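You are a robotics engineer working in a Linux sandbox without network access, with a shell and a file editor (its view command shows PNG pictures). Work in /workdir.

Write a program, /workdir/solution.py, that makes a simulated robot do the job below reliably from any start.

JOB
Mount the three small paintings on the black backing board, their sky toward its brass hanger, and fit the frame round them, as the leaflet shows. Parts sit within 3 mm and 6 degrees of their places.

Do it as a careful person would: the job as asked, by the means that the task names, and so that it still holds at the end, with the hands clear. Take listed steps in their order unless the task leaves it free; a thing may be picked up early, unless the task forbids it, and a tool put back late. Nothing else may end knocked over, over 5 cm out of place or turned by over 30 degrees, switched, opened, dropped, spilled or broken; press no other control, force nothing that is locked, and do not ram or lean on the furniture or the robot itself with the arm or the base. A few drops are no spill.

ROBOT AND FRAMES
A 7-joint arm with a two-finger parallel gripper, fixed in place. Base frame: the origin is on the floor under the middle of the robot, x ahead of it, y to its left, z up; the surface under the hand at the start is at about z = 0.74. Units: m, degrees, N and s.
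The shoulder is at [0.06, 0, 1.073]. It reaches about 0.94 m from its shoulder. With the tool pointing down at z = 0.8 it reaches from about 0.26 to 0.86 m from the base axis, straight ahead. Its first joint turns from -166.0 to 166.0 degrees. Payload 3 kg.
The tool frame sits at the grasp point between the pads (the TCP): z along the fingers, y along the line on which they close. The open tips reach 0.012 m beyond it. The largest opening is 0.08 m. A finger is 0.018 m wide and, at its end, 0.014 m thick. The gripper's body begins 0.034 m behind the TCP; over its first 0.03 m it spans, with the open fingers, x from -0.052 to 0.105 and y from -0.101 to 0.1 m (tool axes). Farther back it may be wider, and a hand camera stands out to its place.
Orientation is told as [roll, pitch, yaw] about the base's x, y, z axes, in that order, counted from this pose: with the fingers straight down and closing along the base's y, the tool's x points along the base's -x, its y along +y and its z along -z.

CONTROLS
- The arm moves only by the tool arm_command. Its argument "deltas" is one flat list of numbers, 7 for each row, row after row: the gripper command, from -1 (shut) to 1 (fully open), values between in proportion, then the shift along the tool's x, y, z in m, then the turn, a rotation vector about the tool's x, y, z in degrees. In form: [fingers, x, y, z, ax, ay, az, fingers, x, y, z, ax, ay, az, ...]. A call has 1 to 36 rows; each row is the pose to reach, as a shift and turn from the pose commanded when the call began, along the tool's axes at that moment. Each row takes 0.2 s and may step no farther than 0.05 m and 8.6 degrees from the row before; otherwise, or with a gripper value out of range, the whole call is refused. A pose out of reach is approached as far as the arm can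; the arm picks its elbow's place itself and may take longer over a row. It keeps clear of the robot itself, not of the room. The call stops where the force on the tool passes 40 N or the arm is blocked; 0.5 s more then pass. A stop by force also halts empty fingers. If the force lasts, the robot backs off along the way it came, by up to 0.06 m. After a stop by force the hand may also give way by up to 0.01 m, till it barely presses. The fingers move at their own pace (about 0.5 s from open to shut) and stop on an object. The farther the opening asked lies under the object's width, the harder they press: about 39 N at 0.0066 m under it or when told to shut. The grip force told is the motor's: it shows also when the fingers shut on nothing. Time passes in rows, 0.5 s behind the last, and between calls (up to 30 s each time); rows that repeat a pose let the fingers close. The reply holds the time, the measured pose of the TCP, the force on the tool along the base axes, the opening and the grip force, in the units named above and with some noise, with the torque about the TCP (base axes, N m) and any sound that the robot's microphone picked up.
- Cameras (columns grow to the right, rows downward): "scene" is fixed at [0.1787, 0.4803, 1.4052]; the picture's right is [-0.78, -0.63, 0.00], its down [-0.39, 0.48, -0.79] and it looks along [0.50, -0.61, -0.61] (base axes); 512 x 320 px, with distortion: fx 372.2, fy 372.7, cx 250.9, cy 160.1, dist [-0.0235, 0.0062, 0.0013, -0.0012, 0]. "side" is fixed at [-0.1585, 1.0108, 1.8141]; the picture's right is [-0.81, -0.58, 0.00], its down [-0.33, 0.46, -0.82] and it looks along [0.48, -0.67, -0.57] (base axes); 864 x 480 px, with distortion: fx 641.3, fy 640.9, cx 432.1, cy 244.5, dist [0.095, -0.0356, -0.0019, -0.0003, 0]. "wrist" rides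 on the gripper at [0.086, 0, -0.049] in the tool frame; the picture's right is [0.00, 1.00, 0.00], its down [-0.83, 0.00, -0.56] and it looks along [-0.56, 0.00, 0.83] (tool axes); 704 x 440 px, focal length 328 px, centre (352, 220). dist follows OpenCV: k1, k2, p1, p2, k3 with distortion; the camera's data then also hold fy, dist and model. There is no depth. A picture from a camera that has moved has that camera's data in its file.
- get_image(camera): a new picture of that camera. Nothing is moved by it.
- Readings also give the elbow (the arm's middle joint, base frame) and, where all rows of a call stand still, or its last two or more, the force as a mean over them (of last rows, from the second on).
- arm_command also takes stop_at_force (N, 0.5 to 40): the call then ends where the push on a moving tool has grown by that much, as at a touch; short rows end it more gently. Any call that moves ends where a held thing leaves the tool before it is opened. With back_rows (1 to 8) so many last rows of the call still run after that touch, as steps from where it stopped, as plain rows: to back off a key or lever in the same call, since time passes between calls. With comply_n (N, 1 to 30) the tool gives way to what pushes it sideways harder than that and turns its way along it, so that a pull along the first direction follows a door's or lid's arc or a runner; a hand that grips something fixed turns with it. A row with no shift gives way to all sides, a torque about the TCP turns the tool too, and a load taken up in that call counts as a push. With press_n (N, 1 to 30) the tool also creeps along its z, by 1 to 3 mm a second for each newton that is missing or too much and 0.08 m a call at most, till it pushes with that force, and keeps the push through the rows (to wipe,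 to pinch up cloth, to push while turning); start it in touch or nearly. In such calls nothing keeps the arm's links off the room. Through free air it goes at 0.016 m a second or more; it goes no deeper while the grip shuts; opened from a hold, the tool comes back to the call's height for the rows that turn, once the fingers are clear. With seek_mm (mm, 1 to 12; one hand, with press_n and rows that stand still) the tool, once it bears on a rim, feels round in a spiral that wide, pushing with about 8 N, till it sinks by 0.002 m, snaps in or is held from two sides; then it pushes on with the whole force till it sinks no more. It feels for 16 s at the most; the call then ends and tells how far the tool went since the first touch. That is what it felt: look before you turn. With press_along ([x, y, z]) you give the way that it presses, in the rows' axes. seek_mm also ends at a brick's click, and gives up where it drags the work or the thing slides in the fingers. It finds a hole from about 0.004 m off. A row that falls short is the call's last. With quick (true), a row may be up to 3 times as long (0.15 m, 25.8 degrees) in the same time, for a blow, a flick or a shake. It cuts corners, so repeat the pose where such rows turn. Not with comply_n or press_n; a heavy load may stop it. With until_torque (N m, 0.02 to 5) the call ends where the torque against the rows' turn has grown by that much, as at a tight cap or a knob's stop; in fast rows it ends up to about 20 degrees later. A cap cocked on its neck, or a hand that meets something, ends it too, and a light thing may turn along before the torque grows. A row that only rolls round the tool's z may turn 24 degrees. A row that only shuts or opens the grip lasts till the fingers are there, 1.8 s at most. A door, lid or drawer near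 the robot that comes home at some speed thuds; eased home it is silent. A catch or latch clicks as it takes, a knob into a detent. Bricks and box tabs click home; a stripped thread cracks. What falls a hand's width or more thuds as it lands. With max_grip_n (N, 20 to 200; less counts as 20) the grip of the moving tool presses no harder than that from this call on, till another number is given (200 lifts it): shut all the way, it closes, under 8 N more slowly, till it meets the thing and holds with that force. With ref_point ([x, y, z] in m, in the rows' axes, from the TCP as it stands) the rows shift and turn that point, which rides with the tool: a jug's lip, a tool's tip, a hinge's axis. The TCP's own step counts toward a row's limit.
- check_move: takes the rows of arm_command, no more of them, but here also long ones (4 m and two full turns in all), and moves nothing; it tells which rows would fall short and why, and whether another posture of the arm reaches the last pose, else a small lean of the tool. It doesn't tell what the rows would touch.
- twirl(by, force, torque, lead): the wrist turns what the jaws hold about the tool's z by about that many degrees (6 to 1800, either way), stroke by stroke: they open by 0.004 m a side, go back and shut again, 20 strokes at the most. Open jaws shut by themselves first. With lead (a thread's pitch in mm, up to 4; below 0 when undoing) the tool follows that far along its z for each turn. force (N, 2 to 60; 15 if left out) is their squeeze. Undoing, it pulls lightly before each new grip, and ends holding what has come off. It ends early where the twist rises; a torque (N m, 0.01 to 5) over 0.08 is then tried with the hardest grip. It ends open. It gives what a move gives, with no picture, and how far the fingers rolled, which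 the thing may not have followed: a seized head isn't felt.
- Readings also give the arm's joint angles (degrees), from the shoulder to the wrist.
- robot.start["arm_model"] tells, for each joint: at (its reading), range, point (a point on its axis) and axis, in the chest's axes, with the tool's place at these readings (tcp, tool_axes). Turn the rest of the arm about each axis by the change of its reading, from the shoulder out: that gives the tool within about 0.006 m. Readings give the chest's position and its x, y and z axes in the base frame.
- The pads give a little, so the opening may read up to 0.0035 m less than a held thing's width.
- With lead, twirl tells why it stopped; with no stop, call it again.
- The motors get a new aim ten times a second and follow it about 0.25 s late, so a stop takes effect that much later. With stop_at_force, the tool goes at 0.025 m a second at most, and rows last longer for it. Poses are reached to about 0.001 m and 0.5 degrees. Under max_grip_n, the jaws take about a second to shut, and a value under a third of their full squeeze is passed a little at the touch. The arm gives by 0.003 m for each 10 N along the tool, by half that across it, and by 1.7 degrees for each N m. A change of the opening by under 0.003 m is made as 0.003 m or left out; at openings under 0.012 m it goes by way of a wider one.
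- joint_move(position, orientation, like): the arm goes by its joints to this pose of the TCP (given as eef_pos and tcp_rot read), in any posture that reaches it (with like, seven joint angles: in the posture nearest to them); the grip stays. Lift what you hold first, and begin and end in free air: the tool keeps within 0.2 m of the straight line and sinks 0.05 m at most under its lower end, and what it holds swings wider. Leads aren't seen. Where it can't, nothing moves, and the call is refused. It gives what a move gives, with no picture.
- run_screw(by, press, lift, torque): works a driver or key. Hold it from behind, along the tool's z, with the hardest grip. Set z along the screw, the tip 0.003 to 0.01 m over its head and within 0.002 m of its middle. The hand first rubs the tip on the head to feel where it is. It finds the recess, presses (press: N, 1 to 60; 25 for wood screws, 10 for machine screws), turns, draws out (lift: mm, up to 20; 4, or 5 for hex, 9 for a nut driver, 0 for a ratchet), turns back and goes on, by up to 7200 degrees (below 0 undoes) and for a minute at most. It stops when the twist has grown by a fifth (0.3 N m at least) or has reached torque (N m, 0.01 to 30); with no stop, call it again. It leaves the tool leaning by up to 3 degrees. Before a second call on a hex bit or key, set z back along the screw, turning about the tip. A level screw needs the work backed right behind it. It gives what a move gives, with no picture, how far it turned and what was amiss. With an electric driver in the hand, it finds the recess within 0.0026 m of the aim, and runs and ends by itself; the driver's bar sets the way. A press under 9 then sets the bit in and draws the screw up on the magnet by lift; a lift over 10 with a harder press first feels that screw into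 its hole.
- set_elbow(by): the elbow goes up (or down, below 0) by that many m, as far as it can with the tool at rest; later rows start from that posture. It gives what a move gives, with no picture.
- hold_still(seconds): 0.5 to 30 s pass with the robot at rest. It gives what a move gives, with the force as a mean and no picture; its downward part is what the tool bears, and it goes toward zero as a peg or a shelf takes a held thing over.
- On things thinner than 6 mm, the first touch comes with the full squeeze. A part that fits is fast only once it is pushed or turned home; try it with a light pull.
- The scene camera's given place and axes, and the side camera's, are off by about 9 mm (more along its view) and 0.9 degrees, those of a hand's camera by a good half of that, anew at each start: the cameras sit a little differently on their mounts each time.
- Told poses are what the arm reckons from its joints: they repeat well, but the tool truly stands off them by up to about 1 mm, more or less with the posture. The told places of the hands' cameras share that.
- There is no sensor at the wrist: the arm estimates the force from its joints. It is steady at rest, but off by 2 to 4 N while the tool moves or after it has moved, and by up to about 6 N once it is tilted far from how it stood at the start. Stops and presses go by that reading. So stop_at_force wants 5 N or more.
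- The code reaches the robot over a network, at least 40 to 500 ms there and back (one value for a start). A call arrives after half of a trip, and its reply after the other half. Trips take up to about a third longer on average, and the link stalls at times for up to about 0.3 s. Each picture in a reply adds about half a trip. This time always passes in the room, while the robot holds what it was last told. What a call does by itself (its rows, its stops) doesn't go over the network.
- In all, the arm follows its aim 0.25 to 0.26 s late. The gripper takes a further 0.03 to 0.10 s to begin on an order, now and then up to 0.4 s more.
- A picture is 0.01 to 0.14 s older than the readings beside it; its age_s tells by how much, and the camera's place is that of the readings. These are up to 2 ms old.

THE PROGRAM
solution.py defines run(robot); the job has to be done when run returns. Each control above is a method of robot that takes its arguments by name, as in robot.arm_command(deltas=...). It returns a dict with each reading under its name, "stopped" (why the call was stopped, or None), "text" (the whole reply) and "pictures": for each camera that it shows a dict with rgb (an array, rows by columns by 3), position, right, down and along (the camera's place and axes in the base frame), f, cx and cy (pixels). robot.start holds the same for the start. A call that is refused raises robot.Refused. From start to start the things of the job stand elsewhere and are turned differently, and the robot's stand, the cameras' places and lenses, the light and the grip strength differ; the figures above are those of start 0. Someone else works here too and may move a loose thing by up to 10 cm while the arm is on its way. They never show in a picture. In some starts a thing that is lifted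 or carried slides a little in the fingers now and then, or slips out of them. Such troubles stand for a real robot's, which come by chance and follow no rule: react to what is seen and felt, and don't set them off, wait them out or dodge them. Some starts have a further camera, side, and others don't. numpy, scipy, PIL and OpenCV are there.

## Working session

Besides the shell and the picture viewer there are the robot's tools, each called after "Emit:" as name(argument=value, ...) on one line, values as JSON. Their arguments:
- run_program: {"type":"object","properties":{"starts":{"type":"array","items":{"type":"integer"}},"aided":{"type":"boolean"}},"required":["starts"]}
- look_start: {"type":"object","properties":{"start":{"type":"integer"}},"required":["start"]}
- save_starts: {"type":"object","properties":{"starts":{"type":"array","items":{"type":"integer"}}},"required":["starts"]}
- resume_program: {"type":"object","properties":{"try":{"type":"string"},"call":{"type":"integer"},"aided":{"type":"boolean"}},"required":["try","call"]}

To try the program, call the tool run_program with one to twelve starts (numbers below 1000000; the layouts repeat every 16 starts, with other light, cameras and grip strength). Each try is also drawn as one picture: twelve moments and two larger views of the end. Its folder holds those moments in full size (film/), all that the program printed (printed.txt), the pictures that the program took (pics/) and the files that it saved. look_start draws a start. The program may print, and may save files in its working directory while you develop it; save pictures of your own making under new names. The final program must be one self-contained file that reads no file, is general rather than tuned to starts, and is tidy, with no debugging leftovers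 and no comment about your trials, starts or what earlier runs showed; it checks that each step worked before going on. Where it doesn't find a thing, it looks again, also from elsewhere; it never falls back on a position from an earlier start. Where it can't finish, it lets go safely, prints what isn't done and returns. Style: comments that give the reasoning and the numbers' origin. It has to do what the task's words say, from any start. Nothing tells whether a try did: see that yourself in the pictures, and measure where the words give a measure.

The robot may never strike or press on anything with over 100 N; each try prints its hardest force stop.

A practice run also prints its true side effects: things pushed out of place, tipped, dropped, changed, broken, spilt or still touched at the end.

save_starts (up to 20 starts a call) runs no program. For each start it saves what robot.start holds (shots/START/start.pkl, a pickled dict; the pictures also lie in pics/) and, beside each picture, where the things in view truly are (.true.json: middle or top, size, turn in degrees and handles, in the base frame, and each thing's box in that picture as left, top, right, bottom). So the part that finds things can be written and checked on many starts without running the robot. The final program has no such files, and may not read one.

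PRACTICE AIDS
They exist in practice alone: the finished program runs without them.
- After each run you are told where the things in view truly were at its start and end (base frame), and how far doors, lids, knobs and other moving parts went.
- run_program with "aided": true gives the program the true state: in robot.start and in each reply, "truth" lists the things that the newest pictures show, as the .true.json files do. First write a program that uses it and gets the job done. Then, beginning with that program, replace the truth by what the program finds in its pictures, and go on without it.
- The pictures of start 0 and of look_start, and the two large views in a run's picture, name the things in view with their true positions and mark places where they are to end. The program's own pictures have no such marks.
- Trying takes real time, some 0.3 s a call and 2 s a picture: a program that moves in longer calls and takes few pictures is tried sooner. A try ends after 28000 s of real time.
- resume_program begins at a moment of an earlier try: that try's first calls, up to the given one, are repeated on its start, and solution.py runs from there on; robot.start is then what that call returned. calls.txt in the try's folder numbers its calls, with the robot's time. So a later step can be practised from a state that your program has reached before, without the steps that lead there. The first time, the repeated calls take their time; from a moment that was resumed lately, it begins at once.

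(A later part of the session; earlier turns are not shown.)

View /tmp/a.png

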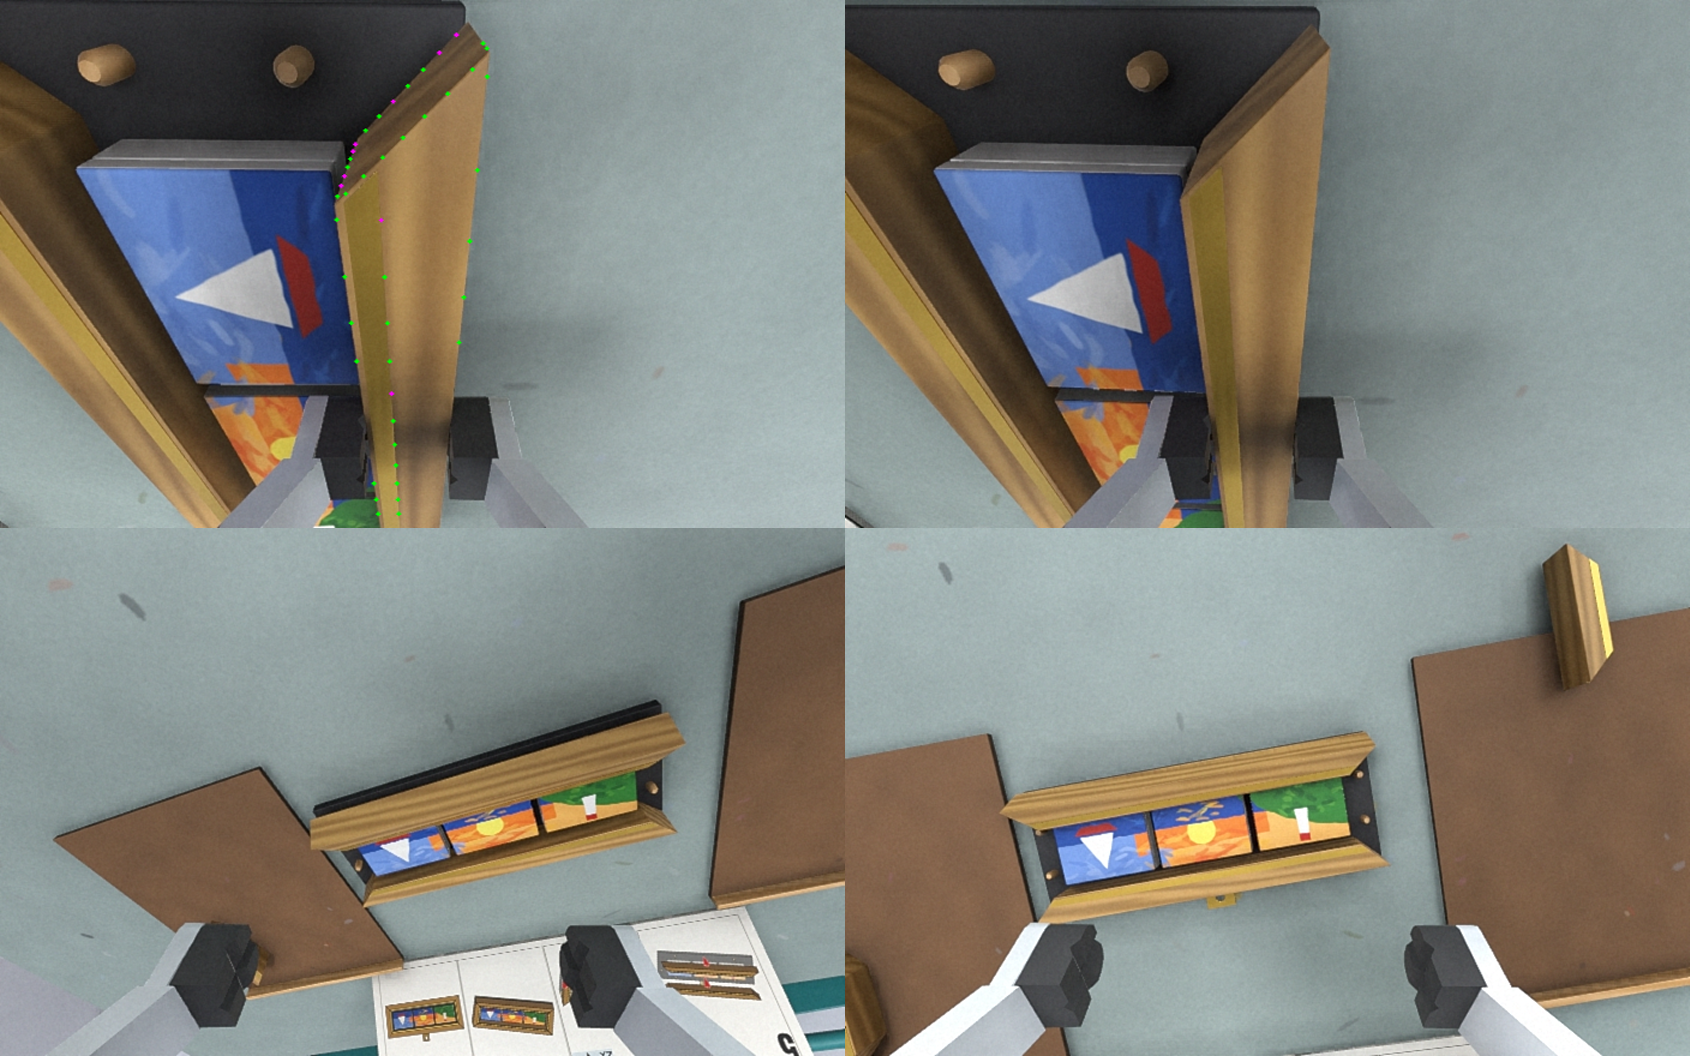

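```bash
cd /workdir && wc -l src/*.py && cat src/a_geometry.py
```

```text
  266 src/a_geometry.py
  321 src/b_vision.py
  169 src/c_arm.py
  633 src/d_job.py
   53 src/z_debug.py
 1442 total
"""Mount three paintings on a backing board and fit the frame round them.

All measuring is done with the wrist camera. Each thing is a small model of convex solids:
a colour pattern finds it roughly, and a fit of its edges gives its pose to a few tenths of
a millimetre. The camera's own mounting is first calibrated on the backing board. Each part
is measured again in the fingers, in the same picture as the board, before it is lowered.

Poses are 4 x 4 matrices in the base frame. Lengths are in metres, angles in degrees.
"""
import collections
import heapq
import itertools

import cv2
import numpy as np
from scipy.spatial.transform import Rotation

MM = 0.001
TABLE = 0.74  # height of the table top, from the job sheet
TRAY_TOP = TABLE + 6 * MM


# --------------------------------------------------------------------------- poses

def shift(x=0.0, y=0.0, z=0.0):
    pose = np.eye(4)
    pose[:3, 3] = x, y, z
    return pose


def turn(axes, angles):
    pose = np.eye(4)
    pose[:3, :3] = Rotation.from_euler(axes, angles, degrees=True).as_matrix()
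    return pose


def flat(x, y, z, yaw):
    return shift(x, y, z) @ turn("z", yaw)


def twist(step):
    """The pose for a shift (m) and a rotation vector (rad)."""
    pose = shift(*step[:3])
    pose[:3, :3] = Rotation.from_rotvec(step[3:]).as_matrix()
    return pose


def untwist(pose):
    return np.r_[pose[:3, 3], Rotation.from_matrix(pose[:3, :3]).as_rotvec()]


def apart(a, b):
    """Distance and angle between two poses."""
    step = untwist(inv(a) @ b)
    return np.linalg.norm(step[:3]), np.degrees(np.linalg.norm(step[3:]))


def carry(pose, points):
    return points @ pose[:3, :3].T + pose[:3, 3]


def yaw_of(pose):
    return np.degrees(np.arctan2(pose[1, 0], pose[0, 0]))


def tilt_of(pose):
    return np.degrees(np.arccos(np.clip(pose[2, 2], -1, 1)))


def roll_of(pose):
    return np.degrees(np.arctan2(pose[2, 1], pose[2, 2]))


def grid(xs, ys, zs):
    return np.array(list(itertools.product(xs, ys, zs)), float)


inv = np.linalg.inv
UP = np.array([0.0, 0.0, 1.0])
DOWN = np.diag([-1.0, 1.0, -1.0, 1.0])  # the tool's axes at roll = pitch = yaw = 0


# --------------------------------------------------------------------------- models

class Solid:
    """An upright convex prism, given in mm. `top` and `side` name the colour cues of its faces.

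    `creased` tells whether the edges between two visible faces show in a picture.
    """

    def __init__(self, outline, low, high, top, side, creased=True):
        outline = np.array(outline, float) * MM
        along = np.roll(outline, -1, axis=0) - outline
        walls = np.c_[along[:, 1], -along[:, 0], np.zeros(len(along))]
        walls /= np.linalg.norm(walls, axis=1, keepdims=True)
        foot = np.c_[outline, np.full(len(outline), low * MM)]
        head = np.c_[outline, np.full(len(outline), high * MM)]
        self.corners = np.r_[foot, head]
        self.normals = np.r_[walls, [UP, -UP]]
        self.offsets = np.r_[(walls * foot).sum(1), high * MM, -low * MM]
        self.creased, self.height = creased, (high - low) * MM
        self.edges = []  # two ends, then the normal and cue of the faces to the left and right
        for i, wall in enumerate(walls):
            j = (i + 1) % len(walls)
            self.edges += [(head[i], head[j], UP, top, wall, side),
                           (foot[j], foot[i], -UP, side, wall, side),
                           (foot[j], head[j], wall, side, walls[j], side)]

    def holds(self, points, margin):
        return (points @ self.normals.T < self.offsets + margin).all(-1)

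    def hides(self, eye, points):
        """Whether the line of sight to each point passes through the solid."""
        rate = (points - eye) @ self.normals.T
        room = self.offsets - 0.3 * MM - self.normals @ eye  # shrunk: its own edges stay visible
        at = room / np.where(np.abs(rate) < 1e-9, 1e-9, rate)
        enter = np.where(rate <= -1e-9, at, 0).max(1)
        leave = np.where(rate > -1e-9, at, 1).min(1)
        return enter < np.minimum(leave, 1)


class Model:
    """A rigid thing: its solids, points along their edges, and its colour pattern.

    The pattern is a list of (x, y, z, cue, weight) in mm; a negative weight forbids the cue.
    """

    def __init__(self, name, solids, pattern):
        self.name, self.solids, self.pattern = name, solids, pattern
        rows = []
        for solid in solids:
            for a, b, *faces in solid.edges:
                length = np.linalg.norm(b - a)
                # Corners are rounded and blurred, so the points keep 2.5 mm from them. The square
                # root keeps long edges from outvoting the short ones that fix the lengthwise place.
                spots = np.linspace(2.5 * MM, length - 2.5 * MM, int(1.5 * np.sqrt(length / MM)))
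                rows += [(a + (b - a) * s / length, (b - a) / length, length, solid.height,
                          solid.creased, *faces) for s in (spots if length > 0.01 else [length / 2])]
        (self.points, self.tangents, self.spans, self.depths, self.creased,
         normal_a, cue_a, normal_b, cue_b) = map(np.array, zip(*rows))
        self.normals = np.stack([normal_a, normal_b], 1)
        self.cues = np.array([[CUES.index(a), CUES.index(b)] for a, b in zip(cue_a, cue_b)])
        self.corners = np.concatenate([solid.corners for solid in solids])

    def middle(self, pose):
        return carry(pose, self.corners.mean(0))


def occupied(points, things, margin=0.0):
    """Which points lie in the main solid of one of the (model, pose) things."""
    return np.any([model.solids[0].holds(carry(inv(pose), points), margin)
                   for model, pose in things], axis=0)


def box(x, y, length, width):
    return [(x - length / 2, y - width / 2), (x + length / 2, y - width / 2),
            (x + length / 2, y + width / 2), (x - length / 2, y + width / 2)]


CUES = ["wood", "gilt", "paint", "grey", "black", "tray", "table", "paper",
        "green", "warm", "sky", "sea"]

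# Sizes (mm) are those of the edges as the camera sees them; rounding makes them some 0.5 mm
# less than the parts' full sizes. A model's origin is the middle of its underside. Its +y
# points to the hanger (board), the sky (painting) or the gilt inner side (moulding).
PLATE_TOP = 9 * MM
BLOCKS = (-76, 0, 76)
PEG_HEIGHT = 9 * MM  # above the plate; the blocks stand 7 mm high
PEGS = [(x * sx, y * sy) for x, y in ((127, 18), (85, 41)) for sx in (-1, 1) for sy in (-1, 1)]


def board_model():
    plate = Solid(box(0, 0, 274.1, 102), 0.2, 8.4, "black", "black", creased=False)
    blocks = [Solid(box(x, 0, 43.7, 23.7), 8.6, 15.2, "wood", "wood") for x in BLOCKS]
    # A peg is 6 mm thick; its last millimetre is chamfered and hardly shows in the outline.
    octagon = 3.1 * np.array([(np.cos(a), np.sin(a)) for a in np.arange(8) * np.pi / 4])
    pegs = [Solid(octagon + place, 8.7, 17, "wood", "wood", creased=False) for place in PEGS]
    pattern = [(x, y, 9, "black", 1) for x in range(-120, 121, 20) for y in (-30, 30)]
    pattern += [(x, 0, 9, "black", 2) for x in (-115, -38, 38, 115)]
    pattern += [(x + dx, 0, 15, "wood", 2) for x in BLOCKS for dx in (-14, 0, 14)]
    pattern += [(x, y, 9, "black", -1) for x in range(-120, 121, 40) for y in (-62, 62)]
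    pattern += [(x, 62, 3, "gilt", 3) for x in (-7, 7)]  # the brass hanger
    return Model("backing board", [plate] + blocks + pegs, pattern)


def tray_model():
    """One of the two thin boards on which the parts are laid out; its lip is at the far end."""
    plate = Solid(box(0, 0, 219.6, 299.6), 0.2, 5.8, "tray", "tray", creased=False)
    lip = Solid(box(0, 146, 219.6, 7.6), 6, 17.8, "wood", "wood")
    pattern = [(x, y, 6, "tray", 1) for x in range(-100, 101, 50) for y in range(-140, 131, 45)]
    pattern += [(x, y, 6, "tray", -1) for x in (-120, 120) for y in range(-140, 131, 45)]
    pattern += [(x, -160, 6, "tray", -1) for x in range(-100, 101, 50)]
    pattern += [(x, 146, 18, "wood", 1) for x in range(-100, 101, 50)]
    return Model("tray", [plate, lip], pattern)


def painting_model(name, rows):
    """`rows` is the picture in 10 mm cells, sky first: green, warm, light and dark blue."""
    cue = {"g": "green", "o": "warm", "l": "sky", "d": "sea"}
    pattern = [(10 * i - 30, 20 - 10 * j, 16, cue[cell], 1)
               for j, row in enumerate(rows) for i, cell in enumerate(row) if cell in cue]
    model = Model(name, [Solid(box(0, 0, 69.5, 49.5), 0.5, 16, "paint", "grey")], pattern)
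    model.length, model.width, model.height = 70 * MM, 50 * MM, 16 * MM
    model.markings = [(np.array(mark[:3]) * MM, UP, mark[3], True) for mark in pattern]
    return model


def moulding_model(name, length):
    outer, inner = length / 2 - 0.5, length / 2 - 20.1
    body = Solid([(-outer, -9.9), (outer, -9.9), (inner, 9.9), (-inner, 9.9)], 0.5, 25.9,
                 "wood", "wood")
    gilt_edge = grid((-inner, inner), (3.4,), (25.9,)) * MM
    body.edges.append((*gilt_edge, UP, "gilt", -UP, "wood"))
    xs = np.linspace(-inner, inner, 9)
    pattern = [(x, y, 24, "wood", 1) for x in xs for y in (-6, 0, 6)]
    pattern += [(x, y, 24, "wood", -0.4) for x in xs for y in (-22, 22)]
    pattern += [(s * (inner + 8), 0, 24, "wood", 1) for s in (-1, 1)]
    pattern += [(s * (outer + d), 0, 24, "wood", -1) for s in (-1, 1) for d in (5, 15)]
    model = Model(name, [body], pattern)
    model.length, model.width, model.height = length * MM, 20 * MM, 26 * MM
    # Gilt on one strip and nowhere else tells the top from the three other long faces.
    strips = [(y, z, (0, 0, up)) for y in (-6.3, 6.3) for z, up in ((26, 1), (0, -1))]
    strips += [(10 * side, z, (0, side, 0)) for side in (-1, 1) for z in (5, 21)]
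    model.markings = [(np.array([x, y, z]) * MM, normal, "gilt", (y, z) == (6.3, 26))
                      for x in xs for y, z, normal in strips]
    return model


BOARD = board_model()
TRAY = tray_model()
LIGHTHOUSE = painting_model("lighthouse painting",
                            ["ooo.ooo", "gg..ooo", "ggg..oo", "gggggg.", "ggggggg"])
SUNSET = painting_model("sunset painting",
                        ["oooooo.", "oooooo.", "ooooooo", "dd...dd", "dd...dd"])
BOAT = painting_model("sailing boat painting",
                      ["lllllll", ".ll.lll", "oll..ll", "dd...dd", "dd...dd"])
LONG = moulding_model("long moulding", 273)
SHORT = moulding_model("short moulding", 101)
PAINTINGS = (LIGHTHOUSE, SUNSET, BOAT)

# How a part rests: its quarter turns about its length away from upright, the middle of the
# face that is down (in the part's frame, z up), and its width and height as it rests.
Stance = collections.namedtuple("Stance", "quarters foot width height")


def stance_of(model, pose):
    quarters = (round(roll_of(pose) / 90) + 1) % 4 - 1
    width, height = (model.height, model.width) if quarters % 2 else (model.width, model.height)
    foot = shift(z=model.height / 2) @ turn("x", -90 * quarters) @ shift(z=-height / 2)
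    return Stance(quarters, foot, width, height)


# The leaflet is an A3 sheet that leans back on a foot, 265 mm high; 20 mm are added at either
# side. Its origin is the middle of its lower edge, and +y points to its back.
LEAFLET = Solid([(0, 0), (193, 0), (125, 265)], -230, 230, "paper", "paper")
LEAFLET_AXES = turn("xz", (90, 90))
LEAFLET_PATTERN = [(x, y, 0, "paper", weight) for x in range(-200, 201, 25)
                   for y, weight in ((10, 1), (-10, -1))]
LEAFLET_PATTERN += [(x, 10, 0, "paper", -2) for x in (-230, 230)]

# The leaflet's steps in their order, each with the part's seat on the board.
STEPS = [(model, flat(x * MM, y * MM, PLATE_TOP, yaw)) for model, x, y, yaw in (
    (LIGHTHOUSE, BLOCKS[0], 0, 0), (SUNSET, BLOCKS[1], 0, 0), (BOAT, BLOCKS[2], 0, 0),
    (LONG, 0, 41, 180), (LONG, 0, -41, 0), (SHORT, -127, 0, -90), (SHORT, 127, 0, 90))]
```

```bash
cd /workdir && cat src/b_vision.py
```

```text
# --------------------------------------------------------------------------- pictures

def ramp(value, zero, one):
    return np.clip((value - zero) / (one - zero), 0, 1)


def colour_cues(rgb):
    """How well (0 to 1) each pixel fits each cue; `rgb` is 1, 1, 1 on the bare table.

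    Ratios of the channels hardly change with light and shade. With u = log(R/G) and
    v = log(G/B), the hue v/u is 0.75 on a tray, 1.1 to 1.5 on wood and 2.7 on gilt. Grey
    things lie at (u, v) = (0.08, -0.03), the green hill at (-0.6, 0.7), the boat's sky at
    v = -0.35 and the sea at v = -0.7. The board is 0.43 times as bright as the table.
    """
    log = np.log(rgb + 0.01)
    u, v, bright = log[..., 0] - log[..., 1], log[..., 1] - log[..., 2], rgb.max(-1)
    hue = v / np.maximum(u, 0.05)
    neutral = ramp(np.hypot(u - 0.06, v + 0.02), 0.24, 0.14)
    yellowish = ramp(hue, 0.88, 1.05) * ramp(v, 0.12, 0.22) * ramp(u, -0.05, 0.03)
    cue = {
        "wood": yellowish * ramp(u, 0.6, 0.5),
        "gilt": yellowish * ramp(hue, 1.6, 2.0),
        "grey": neutral * ramp(bright, 0.2, 0.35),
        "black": neutral * ramp(bright, 0.68, 0.55),
        "tray": ramp(hue, 1.05, 0.88) * ramp(hue, 0.3, 0.5) * ramp(u, 0.15, 0.25),
        "table": ramp(np.hypot(u, v), 0.12, 0.06) * ramp(bright, 0.35, 0.5),
        "paper": neutral * ramp(u, 0.03, 0.07) * ramp(bright, 0.6, 0.8),
        "green": ramp(u, -0.15, -0.3) * ramp(v, 0.2, 0.35),
        "warm": yellowish * ramp(bright, 0.7, 0.9),
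        "sky": ramp(v, -0.12, -0.2) * ramp(v, -0.58, -0.48) * ramp(u, 0.1, 0.0),
        "sea": ramp(v, -0.48, -0.58) * ramp(u, 0.0, -0.15),
    }
    cue["paint"] = np.minimum(cue["green"] + cue["warm"] + cue["sky"] + cue["sea"], 1)
    return np.stack([cue[name] for name in CUES], -1).astype(np.float32)


def finger_corners(gap, side):
    """A finger in the tool frame: 18 x 14 mm at its tip, thicker toward the gripper's body."""
    corners = np.r_[grid((-9, 9), (0, 14), (12,)), grid((-11, 11), (0, 27), (-34,))] * MM
    return (corners + (0, gap / 2, 0)) * (1, side, 1)


def pose_of_picture(picture):
    axes = np.c_[picture["right"], picture["down"], picture["along"]]
    pose = shift(*picture["position"])
    pose[:3, :3] = Rotation.from_matrix(axes).as_matrix()
    return pose


class Camera:
    """What is common to all wrist pictures: the mounting and the colour of the table."""

    def __init__(self, picture, tool):
        self.told_mount = inv(tool) @ pose_of_picture(picture)
        self.error = np.eye(4)  # from the told pose to the true one
        self.calibrated = False
        self.table = None

    def balance(self, picture):
        """The table fills most of a wide view, so the median is its colour."""
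        self.table = np.median(picture["rgb"].reshape(-1, 3), axis=0).astype(np.float32)


class View:
    """One wrist picture."""

    def __init__(self, camera, picture, gap):
        self.camera, self.focal = camera, picture["f"]
        self.centre = np.array([picture["cx"], picture["cy"]]) - 0.5  # pixel centres at integers
        self.told = pose_of_picture(picture)
        self.tool = self.told @ inv(camera.told_mount)
        rgb = picture["rgb"].astype(np.float32) / camera.table
        self.cues = colour_cues(cv2.GaussianBlur(rgb, (0, 0), 0.7))
        # Edges are measured with the gamma undone, else the lens's blur widens bright things.
        self.light = cv2.GaussianBlur(rgb ** 2.2, (0, 0), 0.7)
        self.open = np.zeros(rgb.shape[:2], np.float32)  # 1 where no finger is in the way
        self.open[3:-3, 3:-3] = 1
        for side in (-1, 1):
            self.open[self.outline(carry(self.tool, finger_corners(gap, side)), 6)] = 0

    @property
    def pose(self):
        return self.told @ self.camera.error

    def pixels(self, points):
        seen = carry(inv(self.pose), points)
        depth = np.maximum(seen[..., 2:], 0.005)  # what lies behind lands far outside the picture
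        return (seen[..., :2] / depth * self.focal + self.centre).astype(np.float32)

    def outline(self, points, grow=0):
        """The mask of the points' convex hull, grown by so many pixels."""
        hull = np.round(cv2.convexHull(self.pixels(points)) * 8).astype(np.int32)
        mask = cv2.fillConvexPoly(np.zeros(self.open.shape, np.uint8), hull, 1, shift=3)
        if grow:
            cv2.polylines(mask, [hull], True, 1, 2 * grow, shift=3)
        return mask > 0

    def cue(self, name):
        return np.ascontiguousarray(self.cues[..., CUES.index(name)])

    def shows(self, points, things=()):
        """Which points are in the picture, behind neither a finger nor a (model, pose) thing."""
        shown = sample(self.open, self.pixels(points)) > 0.99
        for model, pose in things:
            eye, local = carry(inv(pose), self.pose[:3, 3]), carry(inv(pose), points[shown])
            shown[shown] = ~np.any([solid.hides(eye, local) for solid in model.solids], axis=0)
        return shown


def sample(image, pixels):
    flat_pixels = pixels.reshape(len(pixels), -1, 2).astype(np.float32)
    values = cv2.remap(image, flat_pixels, None, cv2.INTER_LINEAR)
    return values.reshape(pixels.shape[:-1] + image.shape[2:])


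# --------------------------------------------------------------------------- finding

def search(views, pattern, area, floor, known=(), count=1, cell=4 * MM, turn_step=5):
    """The best places for a colour pattern in area = (x0, x1, y0, y1), as (score, flat pose).

    The pictures are mapped onto level planes, in which the pattern is tried at every cell and
    turn. A perfect match scores 1. The `known` things are left out of the pictures.
    """
    pad = int(max(np.hypot(x, y) for x, y, *_ in pattern) * MM / cell) + 1
    xs = np.arange(area[0] - pad * cell, area[1] + pad * cell, cell)
    ys = np.arange(area[2] - pad * cell, area[3] + pad * cell, cell)
    plans = {}
    for z in {mark[2] for mark in pattern}:
        plane = np.stack(np.meshgrid(xs, ys, floor + z * MM, indexing="ij"), -1)[:, :, 0]
        # Taken 3 mm lower, so that known things whose tops lie in the plane are left out too.
        shown = [view.shows(plane - 3 * MM * UP, known) for view in views]
        for cue in {mark[3] for mark in pattern if mark[2] == z}:
            total = sum(mask * sample(view.cue(cue), view.pixels(plane))
                        for view, mask in zip(views, shown))
            plans[z, cue] = (total + 0.005) / (sum(shown) + 0.01)  # unseen counts as a half
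    nx, ny = len(xs) - 2 * pad, len(ys) - 2 * pad
    best, best_yaw = np.full((nx, ny), -1e3), np.zeros((nx, ny))
    places = np.array([(x, y, 0) for x, y, *_ in pattern]) * MM / cell
    for yaw in np.arange(0, 360, turn_step):
        score = np.zeros((nx, ny), np.float32)
        cells = np.round(carry(turn("z", yaw), places)).astype(int) + pad
        for (i, j, _), (_, _, z, cue, weight) in zip(cells, pattern):
            score += weight * plans[z, cue][i:i + nx, j:j + ny]
        best_yaw[score > best] = yaw
        best = np.maximum(best, score)
    best /= sum(max(mark[4], 0) for mark in pattern)
    found, near = [], int(20 * MM / cell)
    for _ in range(count):
        i, j = np.unravel_index(best.argmax(), best.shape)
        found.append((best[i, j], flat(xs[i + pad], ys[j + pad], floor, best_yaw[i, j])))
        best[max(i - near, 0):i + near + 1, max(j - near, 0):j + near + 1] = -1e3
    return found


def find_edges(view, model, pose, things, radius):
    """Look for the model's edges within `radius` (m) of where `pose` puts them.

    Creases between faces of one colour are easily mistaken; they are used only when close.
    Returns the model's points in view, the pixels found, the edges' normals in the picture,
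    and which of the points met an edge at all.
    """
    eye = view.pose[:3, 3]
    sight = carry(inv(pose), eye) - model.points
    distance = np.linalg.norm(sight, axis=1)
    scale = view.focal / distance  # pixels per metre
    # How wide (pixels) the faces beside each edge look, taking them as deep as their solid is
    # high. A face under 4 pixels is a sliver in shade; the edge of its wide neighbour shows.
    facing = np.einsum("nfk,nk->nf", model.normals, sight) / distance[:, None]
    widths = facing * (model.depths * scale)[:, None]
    sliver = 4 * model.creased
    front = widths.argmax(1)
    outline = (widths.min(1) < sliver) | (model.cues[:, 0] != model.cues[:, 1])
    use = ((widths.max(1) > sliver) | (facing.max(1) > 0.5)) & (outline | (model.creased & (radius < 2.5 * MM)))
    use &= (model.spans * scale > 4) & (model.spans > radius)  # else it can't be told apart
    points = carry(pose, model.points)
    pixels = view.pixels(points)
    use &= view.shows(points, things)
    along = view.pixels(carry(pose, model.points + MM * model.tangents)) - pixels
    use &= np.linalg.norm(along, axis=1) > 0.25 * scale * MM
    if not use.any():
        return np.zeros((0, 3)), np.zeros((0, 2)), np.zeros((0, 2)), np.zeros(0, bool)

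    index = np.flatnonzero(use)
    pixels, along, front, outline = pixels[use], along[use], front[use], outline[use]
    along /= np.linalg.norm(along, axis=1, keepdims=True)
    # The normal points away from the face that is turned most to the camera.
    normal = np.c_[-along[:, 1], along[:, 0]] * (1 - 2 * front[:, None])

    reach = max(2.0, radius * np.median(scale[use]))
    offsets = np.arange(-np.ceil(reach) - 2, np.ceil(reach) + 2.1, 0.5)
    line = pixels[:, None] + offsets[:, None] * normal[:, None]
    colour = np.mean([sample(view.light, line + k * along[:, None]) for k in (-1.5, 0, 1.5)], 0)
    rise = np.linalg.norm(colour[:, 6:-2] - colour[:, 2:-6], axis=-1)
    contrast = rise / (2.2 * np.sqrt(colour[:, 4:-4].max(-1) + 0.01))  # as the eye would rate it
    # An edge counts by its contrast, if the right colour lies inside it. On an outline it
    # counts less if the same colour lies outside too: that would be wood grain or a brush stroke.
    own = np.zeros(line.shape[:2], np.float32)
    for cue in np.unique(model.cues[index, front]):
        rows = model.cues[index, front] == cue
        own[rows] = sample(view.cue(CUES[cue]), line[rows])
    inside, outside = own[:, :-8], own[:, 8:]
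    offsets = offsets[4:-4]
    merit = np.sqrt(contrast) * (0.1 + inside) * (1 - 0.7 * outside * outline[:, None])
    merit *= np.exp(-0.5 * (offsets / reach) ** 2) * (sample(view.open, line)[:, 4:-4] > 0.99)
    peak = np.zeros_like(merit, bool)
    peak[:, 1:-1] = (rise[:, 1:-1] >= rise[:, :-2]) & (rise[:, 1:-1] > rise[:, 2:])
    at = np.clip((merit * peak).argmax(1), 1, len(offsets) - 2)
    rows = np.arange(len(index))
    before, top, after = (rise[rows, at + k] for k in (-1, 0, 1))
    met = peak[rows, at] & (contrast[rows, at] > 0.04) & (inside[rows, at] > 0.2)  # grain: 0.02
    offset = offsets[at] + 0.25 * (before - after) / np.minimum(before - 2 * top + after, -1e-6)
    return model.points[index], pixels + offset[:, None] * normal, normal, met


def slack(shifts, turns):
    """How far (mm, degrees) a pose may be from its first guess, along the thing's own axes."""
    return np.r_[np.broadcast_to(shifts, 3) * MM, np.radians(np.broadcast_to(turns, 3))]


def lying(pose, across, up, tilt, yaw):
    """The slack of a thing that rests on something, whichever of its faces is down."""
    upward = pose[2, :3] ** 2
    return slack(across + (up - across) * upward, tilt + (yaw - tilt) * upward)


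# `hits` counts the edge points that were met within a pixel or 0.6 mm, `share` is their share.
Fit = collections.namedtuple("Fit", "pose hits share")


def fit(views, model, guess, spread, others=(), radius=8 * MM, riders=(), calibrate=False):
    """Move the model until its edges lie on those in the pictures (Gauss-Newton, robust).

    `others` are things that may hide it, `riders` things that sit on it and move with it.
    With `calibrate`, the camera's mounting error is fitted along with the pose.
    """
    pose, camera = guess.copy(), views[0].camera
    error_before = camera.error
    firm = 1 / np.r_[spread, slack(10, 1.5) if calibrate else slack(1e-6, 1e-6)] ** 2
    members = [(model, np.eye(4)), *riders]
    radii = [radius]
    while radii[-1] > 0.7 * MM:
        radii.append(radii[-1] * 0.6)
    for radius in radii + radii[-1:]:
        things = [(member, pose @ place) for member, place in members] + list(others)
        edges = [(view, place, *find_edges(view, member, pose @ place, things, radius))
                 for view in views for member, place in members]
        for _ in range(4):
            slopes, misses, hits, weights = [], [], [], []
            for view, place, points, pixels, normal, met in edges:
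                points, to_camera = carry(place, points), inv(view.pose) @ pose
                seen = carry(to_camera, points)
                scale = view.focal / seen[:, 2]
                miss = ((seen[:, :2] * scale[:, None] + view.centre - pixels) * normal).sum(1)
                slope = scale[:, None] * np.c_[normal, -(normal * seen[:, :2]).sum(1) / seen[:, 2]]
                own = slope @ to_camera[:3, :3]
                slopes.append(np.c_[own, np.cross(points, own), -slope, np.cross(slope, seen)])
                misses.append(miss)
                hits.append(met & (np.abs(miss) < np.maximum(1, 0.6 * MM * scale)))
                weights.append(met / (1 + (miss / np.maximum(0.5, 0.35 * radius * scale)) ** 2))
            slope, miss, hit, weight = map(np.concatenate, (slopes, misses, hits, weights))
            off = np.r_[untwist(inv(guess) @ pose), untwist(inv(error_before) @ camera.error)]
            step = -np.linalg.solve((slope.T * weight) @ slope + np.diag(firm),
                                    slope.T @ (weight * miss) + firm * off)
            pose = pose @ twist(step[:6])
            if calibrate:
                camera.error = camera.error @ twist(step[6:])
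    return Fit(pose, hit.sum(), hit.sum() / max(len(hit), 20))


def likeness(views, model, pose, known=()):
    """How well (0 to 1) the colours on a part's faces are those of its markings."""
    points, normals, cues, wanted = map(np.array, zip(*model.markings))
    right, seen = np.zeros(len(points)), np.zeros(len(points))
    for view in views:
        sight = carry(inv(pose), view.pose[:3, 3]) - points
        facing = (sight * normals).sum(1) > 0.2 * np.linalg.norm(sight, axis=1)
        pixels = view.pixels(carry(pose, points))
        shown = facing & view.shows(carry(pose, points), known)
        for cue in set(cues):
            right += (cues == cue) * shown * (1 - np.abs(sample(view.cue(cue), pixels) - wanted))
        seen += shown
    # The few marks that want a colour weigh as much as the many that forbid it.
    return np.mean([right[group].sum() / seen[group].sum()
                    for group in (wanted, ~wanted) if seen[group].sum() > 2] or [0])


def is_it(views, model, pose, known=()):
    """Whether the part at the pose is this one, the right way round, and no other painting."""
    rivals = [likeness(views, other, pose @ turn("z", yaw), known)
              for other in PAINTINGS for yaw in (0, 180) if model in PAINTINGS]
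    return likeness(views, model, pose, known) >= max(rivals + [0.7])


def attitudes(model, guess):
    """The ways a part may lie where its pattern was found."""
    if model in PAINTINGS:
        return [guess]
    poses = []
    for yaw, roll in itertools.product((0, 180), (0, 90, -90, 180)):
        middle = (model.width if roll % 180 else model.height) / 2
        poses.append(guess @ flat(0, 0, middle, yaw) @ turn("x", roll) @ shift(z=-model.height / 2))
    return poses


def find_parts(views, model, area, known, floor=TRAY_TOP, cell=4 * MM, count=5):
    """The fits of all parts of one kind in the area that are not yet known, the best first."""
    fits = []
    for score, guess in search(views, model.pattern, area, floor, known, count, cell):
        taken = list(known) + [(model, found.pose) for found in fits]
        if score < 0.55 or occupied(guess[:3, 3] + 10 * MM * UP, taken):
            continue
        tries = [fit(views, model, pose, lying(pose, 10, 4, 3, 8), known, 12 * MM)
                 for pose in attitudes(model, guess)]
        best = max(tries, key=lambda f: f.share + 0.5 * likeness(views, model, f.pose, known))
        best = fit(views, model, best.pose, slack(10, 8), known, 4 * MM)
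        if (best.share > 0.6 and is_it(views, model, best.pose, known)
                and not occupied(model.middle(best.pose), taken)):
            fits.append(best)
    return sorted(fits, key=lambda found: -found.share)
```

```bash
cd /workdir && cat src/c_arm.py
```

```text
# --------------------------------------------------------------------------- the arm

class Trouble(Exception):
    """A step went wrong in a way that a fresh look and another try may mend."""


SHOULDER = np.array([0.06, 0.0, 1.073])
FINGERTIP = 11.5 * MM  # beyond the TCP


def azimuth(point):
    return np.degrees(np.arctan2(point[1], point[0] - SHOULDER[0]))


def wrist_turn(tool):
    """The tool's yaw from the arm's own direction; the last joint allows -119 to 209."""
    _, _, z, w = Rotation.from_matrix((tool @ DOWN)[:3, :3]).as_quat()
    return (2 * np.degrees(np.arctan2(z, w)) - azimuth(tool[:3, 3]) + 135) % 360 - 135


def reachable(tool, spare=1.0):
    """A quick test from the arm's build, to sort out poses before check_move is asked.

    The wrist lies 0.207 m behind the TCP and 0.088 m off the tool's axis, and at most 0.719 m
    from the shoulder. At its limits the arm is slow to settle, so `spare` times 12 mm of reach
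    and 4 degrees of the last joint are kept in hand.
    """
    flange = tool[:3, 3] - 0.207 * tool[:3, 2]
    x, y, z = tool[:3, :3].T @ (SHOULDER - flange)
    return (np.hypot(np.hypot(x, y) - 0.088, z) < 0.719 - 0.012 * spare
            and np.hypot(*flange[:2]) > 0.31 + 0.02 * spare
            and abs(wrist_turn(tool) - 45) < 164 - 4 * spare)


def drawn_back(tool, distance):
    return shift(*(-distance * turn("z", azimuth(tool[:3, 3]))[:3, 0])) @ tool


def between(start, goal, shares):
    """Poses on the straight way; the tool turns the way round that the last joint allows."""
    ends = []
    for pose in (start, goal):
        yaw = wrist_turn(pose) + azimuth(pose[:3, 3])
        ends.append(np.r_[pose[:3, 3], yaw, untwist(turn("z", -yaw) @ pose @ DOWN)[3:]])
    states = [ends[0] + (ends[1] - ends[0]) * share for share in shares]
    return [flat(*state[:4]) @ twist(np.r_[0, 0, 0, state[4:]]) @ DOWN for state in states]


def way_length(start, goal):
    """Distance and angle along the way that between() takes."""
    poses = between(start, goal, np.linspace(0, 1, 5))
    return np.sum([apart(a, b) for a, b in zip(poses, poses[1:])], axis=0)


def aim(target, distance, yaw, down):
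    """The tool pose whose camera looks at the target, `down` degrees below the level."""
    tool = turn("yz", (down - 56, yaw)) @ DOWN  # with the fingers upright it looks 56 down
    eye = np.array([0.086, 0, -0.049]) + distance * np.array([-0.56, 0, 0.83])
    return shift(*(np.asarray(target) - carry(tool, eye))) @ tool


def finger_points(gap):
    """Points 3 mm apart on both fingertips, and on the fingers' outer faces."""
    tip = grid(np.linspace(-9, 9, 7), np.linspace(0, 14, 6), (FINGERTIP / MM,))
    back = np.array([(x, 14 + (12 - z) * 0.28, z) for x in (-9, 0, 9) for z in (6, 0, -6, -12)])
    points = np.r_[tip, back] * MM + (0, gap / 2, 0)
    return np.r_[points, points * (1, -1, 1)]


# The underside of the gripper's body as the job sheet gives it, then the wrist behind it.
BODY = np.r_[grid(np.linspace(-52, 105, 8), np.linspace(-100, 100, 11), (-34,)),
             grid((-52, 105), (-100, 0, 100), (-100,)),
             grid((-65, 0, 65), (-65, 0, 65), (-160, -230))] * MM


class Arm:
    """Moves, grip and pictures, with the latest readings.

    The tool's pose as told with a picture differs from the arm's reading by up to a millimetre,
    depending on the posture. Things are measured in pictures, so `skew` converts to that.
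    """

    def __init__(self, robot):
        self.robot, self.grip, self.load = robot, 1.0, None
        self.skew = np.eye(4)
        self.read(robot.start)
        self.command = self.reading
        self.camera = Camera(robot.start["pictures"]["wrist"], self.reading)

    @property
    def tool(self):
        return self.reading @ self.skew

    def read(self, reply):
        self.reading = shift(*reply["eef_pos"]) @ turn("xyz", reply["tcp_rot"]) @ DOWN
        self.gap, self.elbow = reply["finger_gap"], reply["elbow"][2]

    def rows(self, poses):
        steps = [untwist(inv(self.command) @ pose @ inv(self.skew)) for pose in poses]
        return [float(value) for step in steps
                for value in (self.grip, *step[:3], *np.degrees(step[3:]))]

    def send(self, poses, **options):
        reply = self.robot.arm_command(deltas=self.rows(poses), **options)
        self.read(reply)
        # Rows count from the commanded pose, which the reply doesn't tell. The joints stick within
        # 0.5 mm of it, so it is reckoned here and only drawn gently toward the reading.
        sent = poses[-1] @ inv(self.skew)
        distance, angle = apart(sent, self.reading)
        trust = 1 if reply["stopped"] or distance > 2 * MM or angle > 1.2 else 0.2
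        self.command = sent @ twist(trust * untwist(inv(sent) @ self.reading))
        if self.load and self.gap < self.load.width - 4 * MM:
            name, self.load = self.load.name, None
            raise Trouble(f"the {name} slipped out of the fingers")
        return reply["stopped"]

    def can_go(self, *goals):
        """Whether check_move finds the straight ways through these poses in reach."""
        poses = [pose for a, b in zip((self.tool, *goals), goals)
                 for pose in between(a, b, np.linspace(0, 1, 9)[1:])]
        try:
            return "every row is in reach" in self.robot.check_move(deltas=self.rows(poses))["text"]
        except self.robot.Refused:
            return False

    def raise_elbow(self):
        """The elbow sinks as the wrist turns to and fro, and a low elbow fouls the robot's body."""
        self.read(self.robot.set_elbow(by=0.3))
        self.command = self.reading

    def move(self, goal, retry=True):
        """Through free air, easing in and out; more gently with a part in the fingers."""
        pace = (0.03, 6.5) if self.load else (0.045, 8.0)  # m and degrees a row, at the fastest
        needed = 1.5 * (way_length(self.tool, goal) / pace).max()  # easing peaks at 1.5 x the mean
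        calls = int(needed / 32) + 1
        shares = np.linspace(0, 1, int(needed / calls) + 3)[1:]
        for stage in between(self.tool, goal, np.arange(1, calls + 1) / calls):
            poses = between(self.tool, stage, shares ** 2 * (3 - 2 * shares))
            if self.send(poses + [stage]):  # the repeated row lets the arm settle
                raise Trouble("the arm met something on its way")
            distance, angle = apart(self.tool, stage)
            if distance > 6 * MM or angle > 3:
                if not retry:
                    raise Trouble("a pose was out of reach")
                self.raise_elbow()
                return self.move(goal, False)

    def feel(self, goal, force=8, step=1.5 * MM):
        """Toward the goal until something pushes back with `force` N; tells if it did."""
        count = int(min(apart(self.tool, goal)[0] / step, 35)) + 1
        poses = between(self.tool, goal, np.arange(1, count + 1) / count)
        return bool(self.send(poses, stop_at_force=force))

    def open_to(self, gap):
        self.grip, self.load = float(np.clip(gap / 0.04 - 1, -1, 1)), None
        self.send([self.command @ self.skew] * 2)

    def rise(self, height):
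        self.move(shift(z=height) @ self.tool)

    def picture(self):
        return self.robot.get_image(camera="wrist")["pictures"]["wrist"]

    def look(self):
        view = View(self.camera, self.picture(), self.gap)
        self.skew = inv(self.reading) @ view.tool
        return view
```

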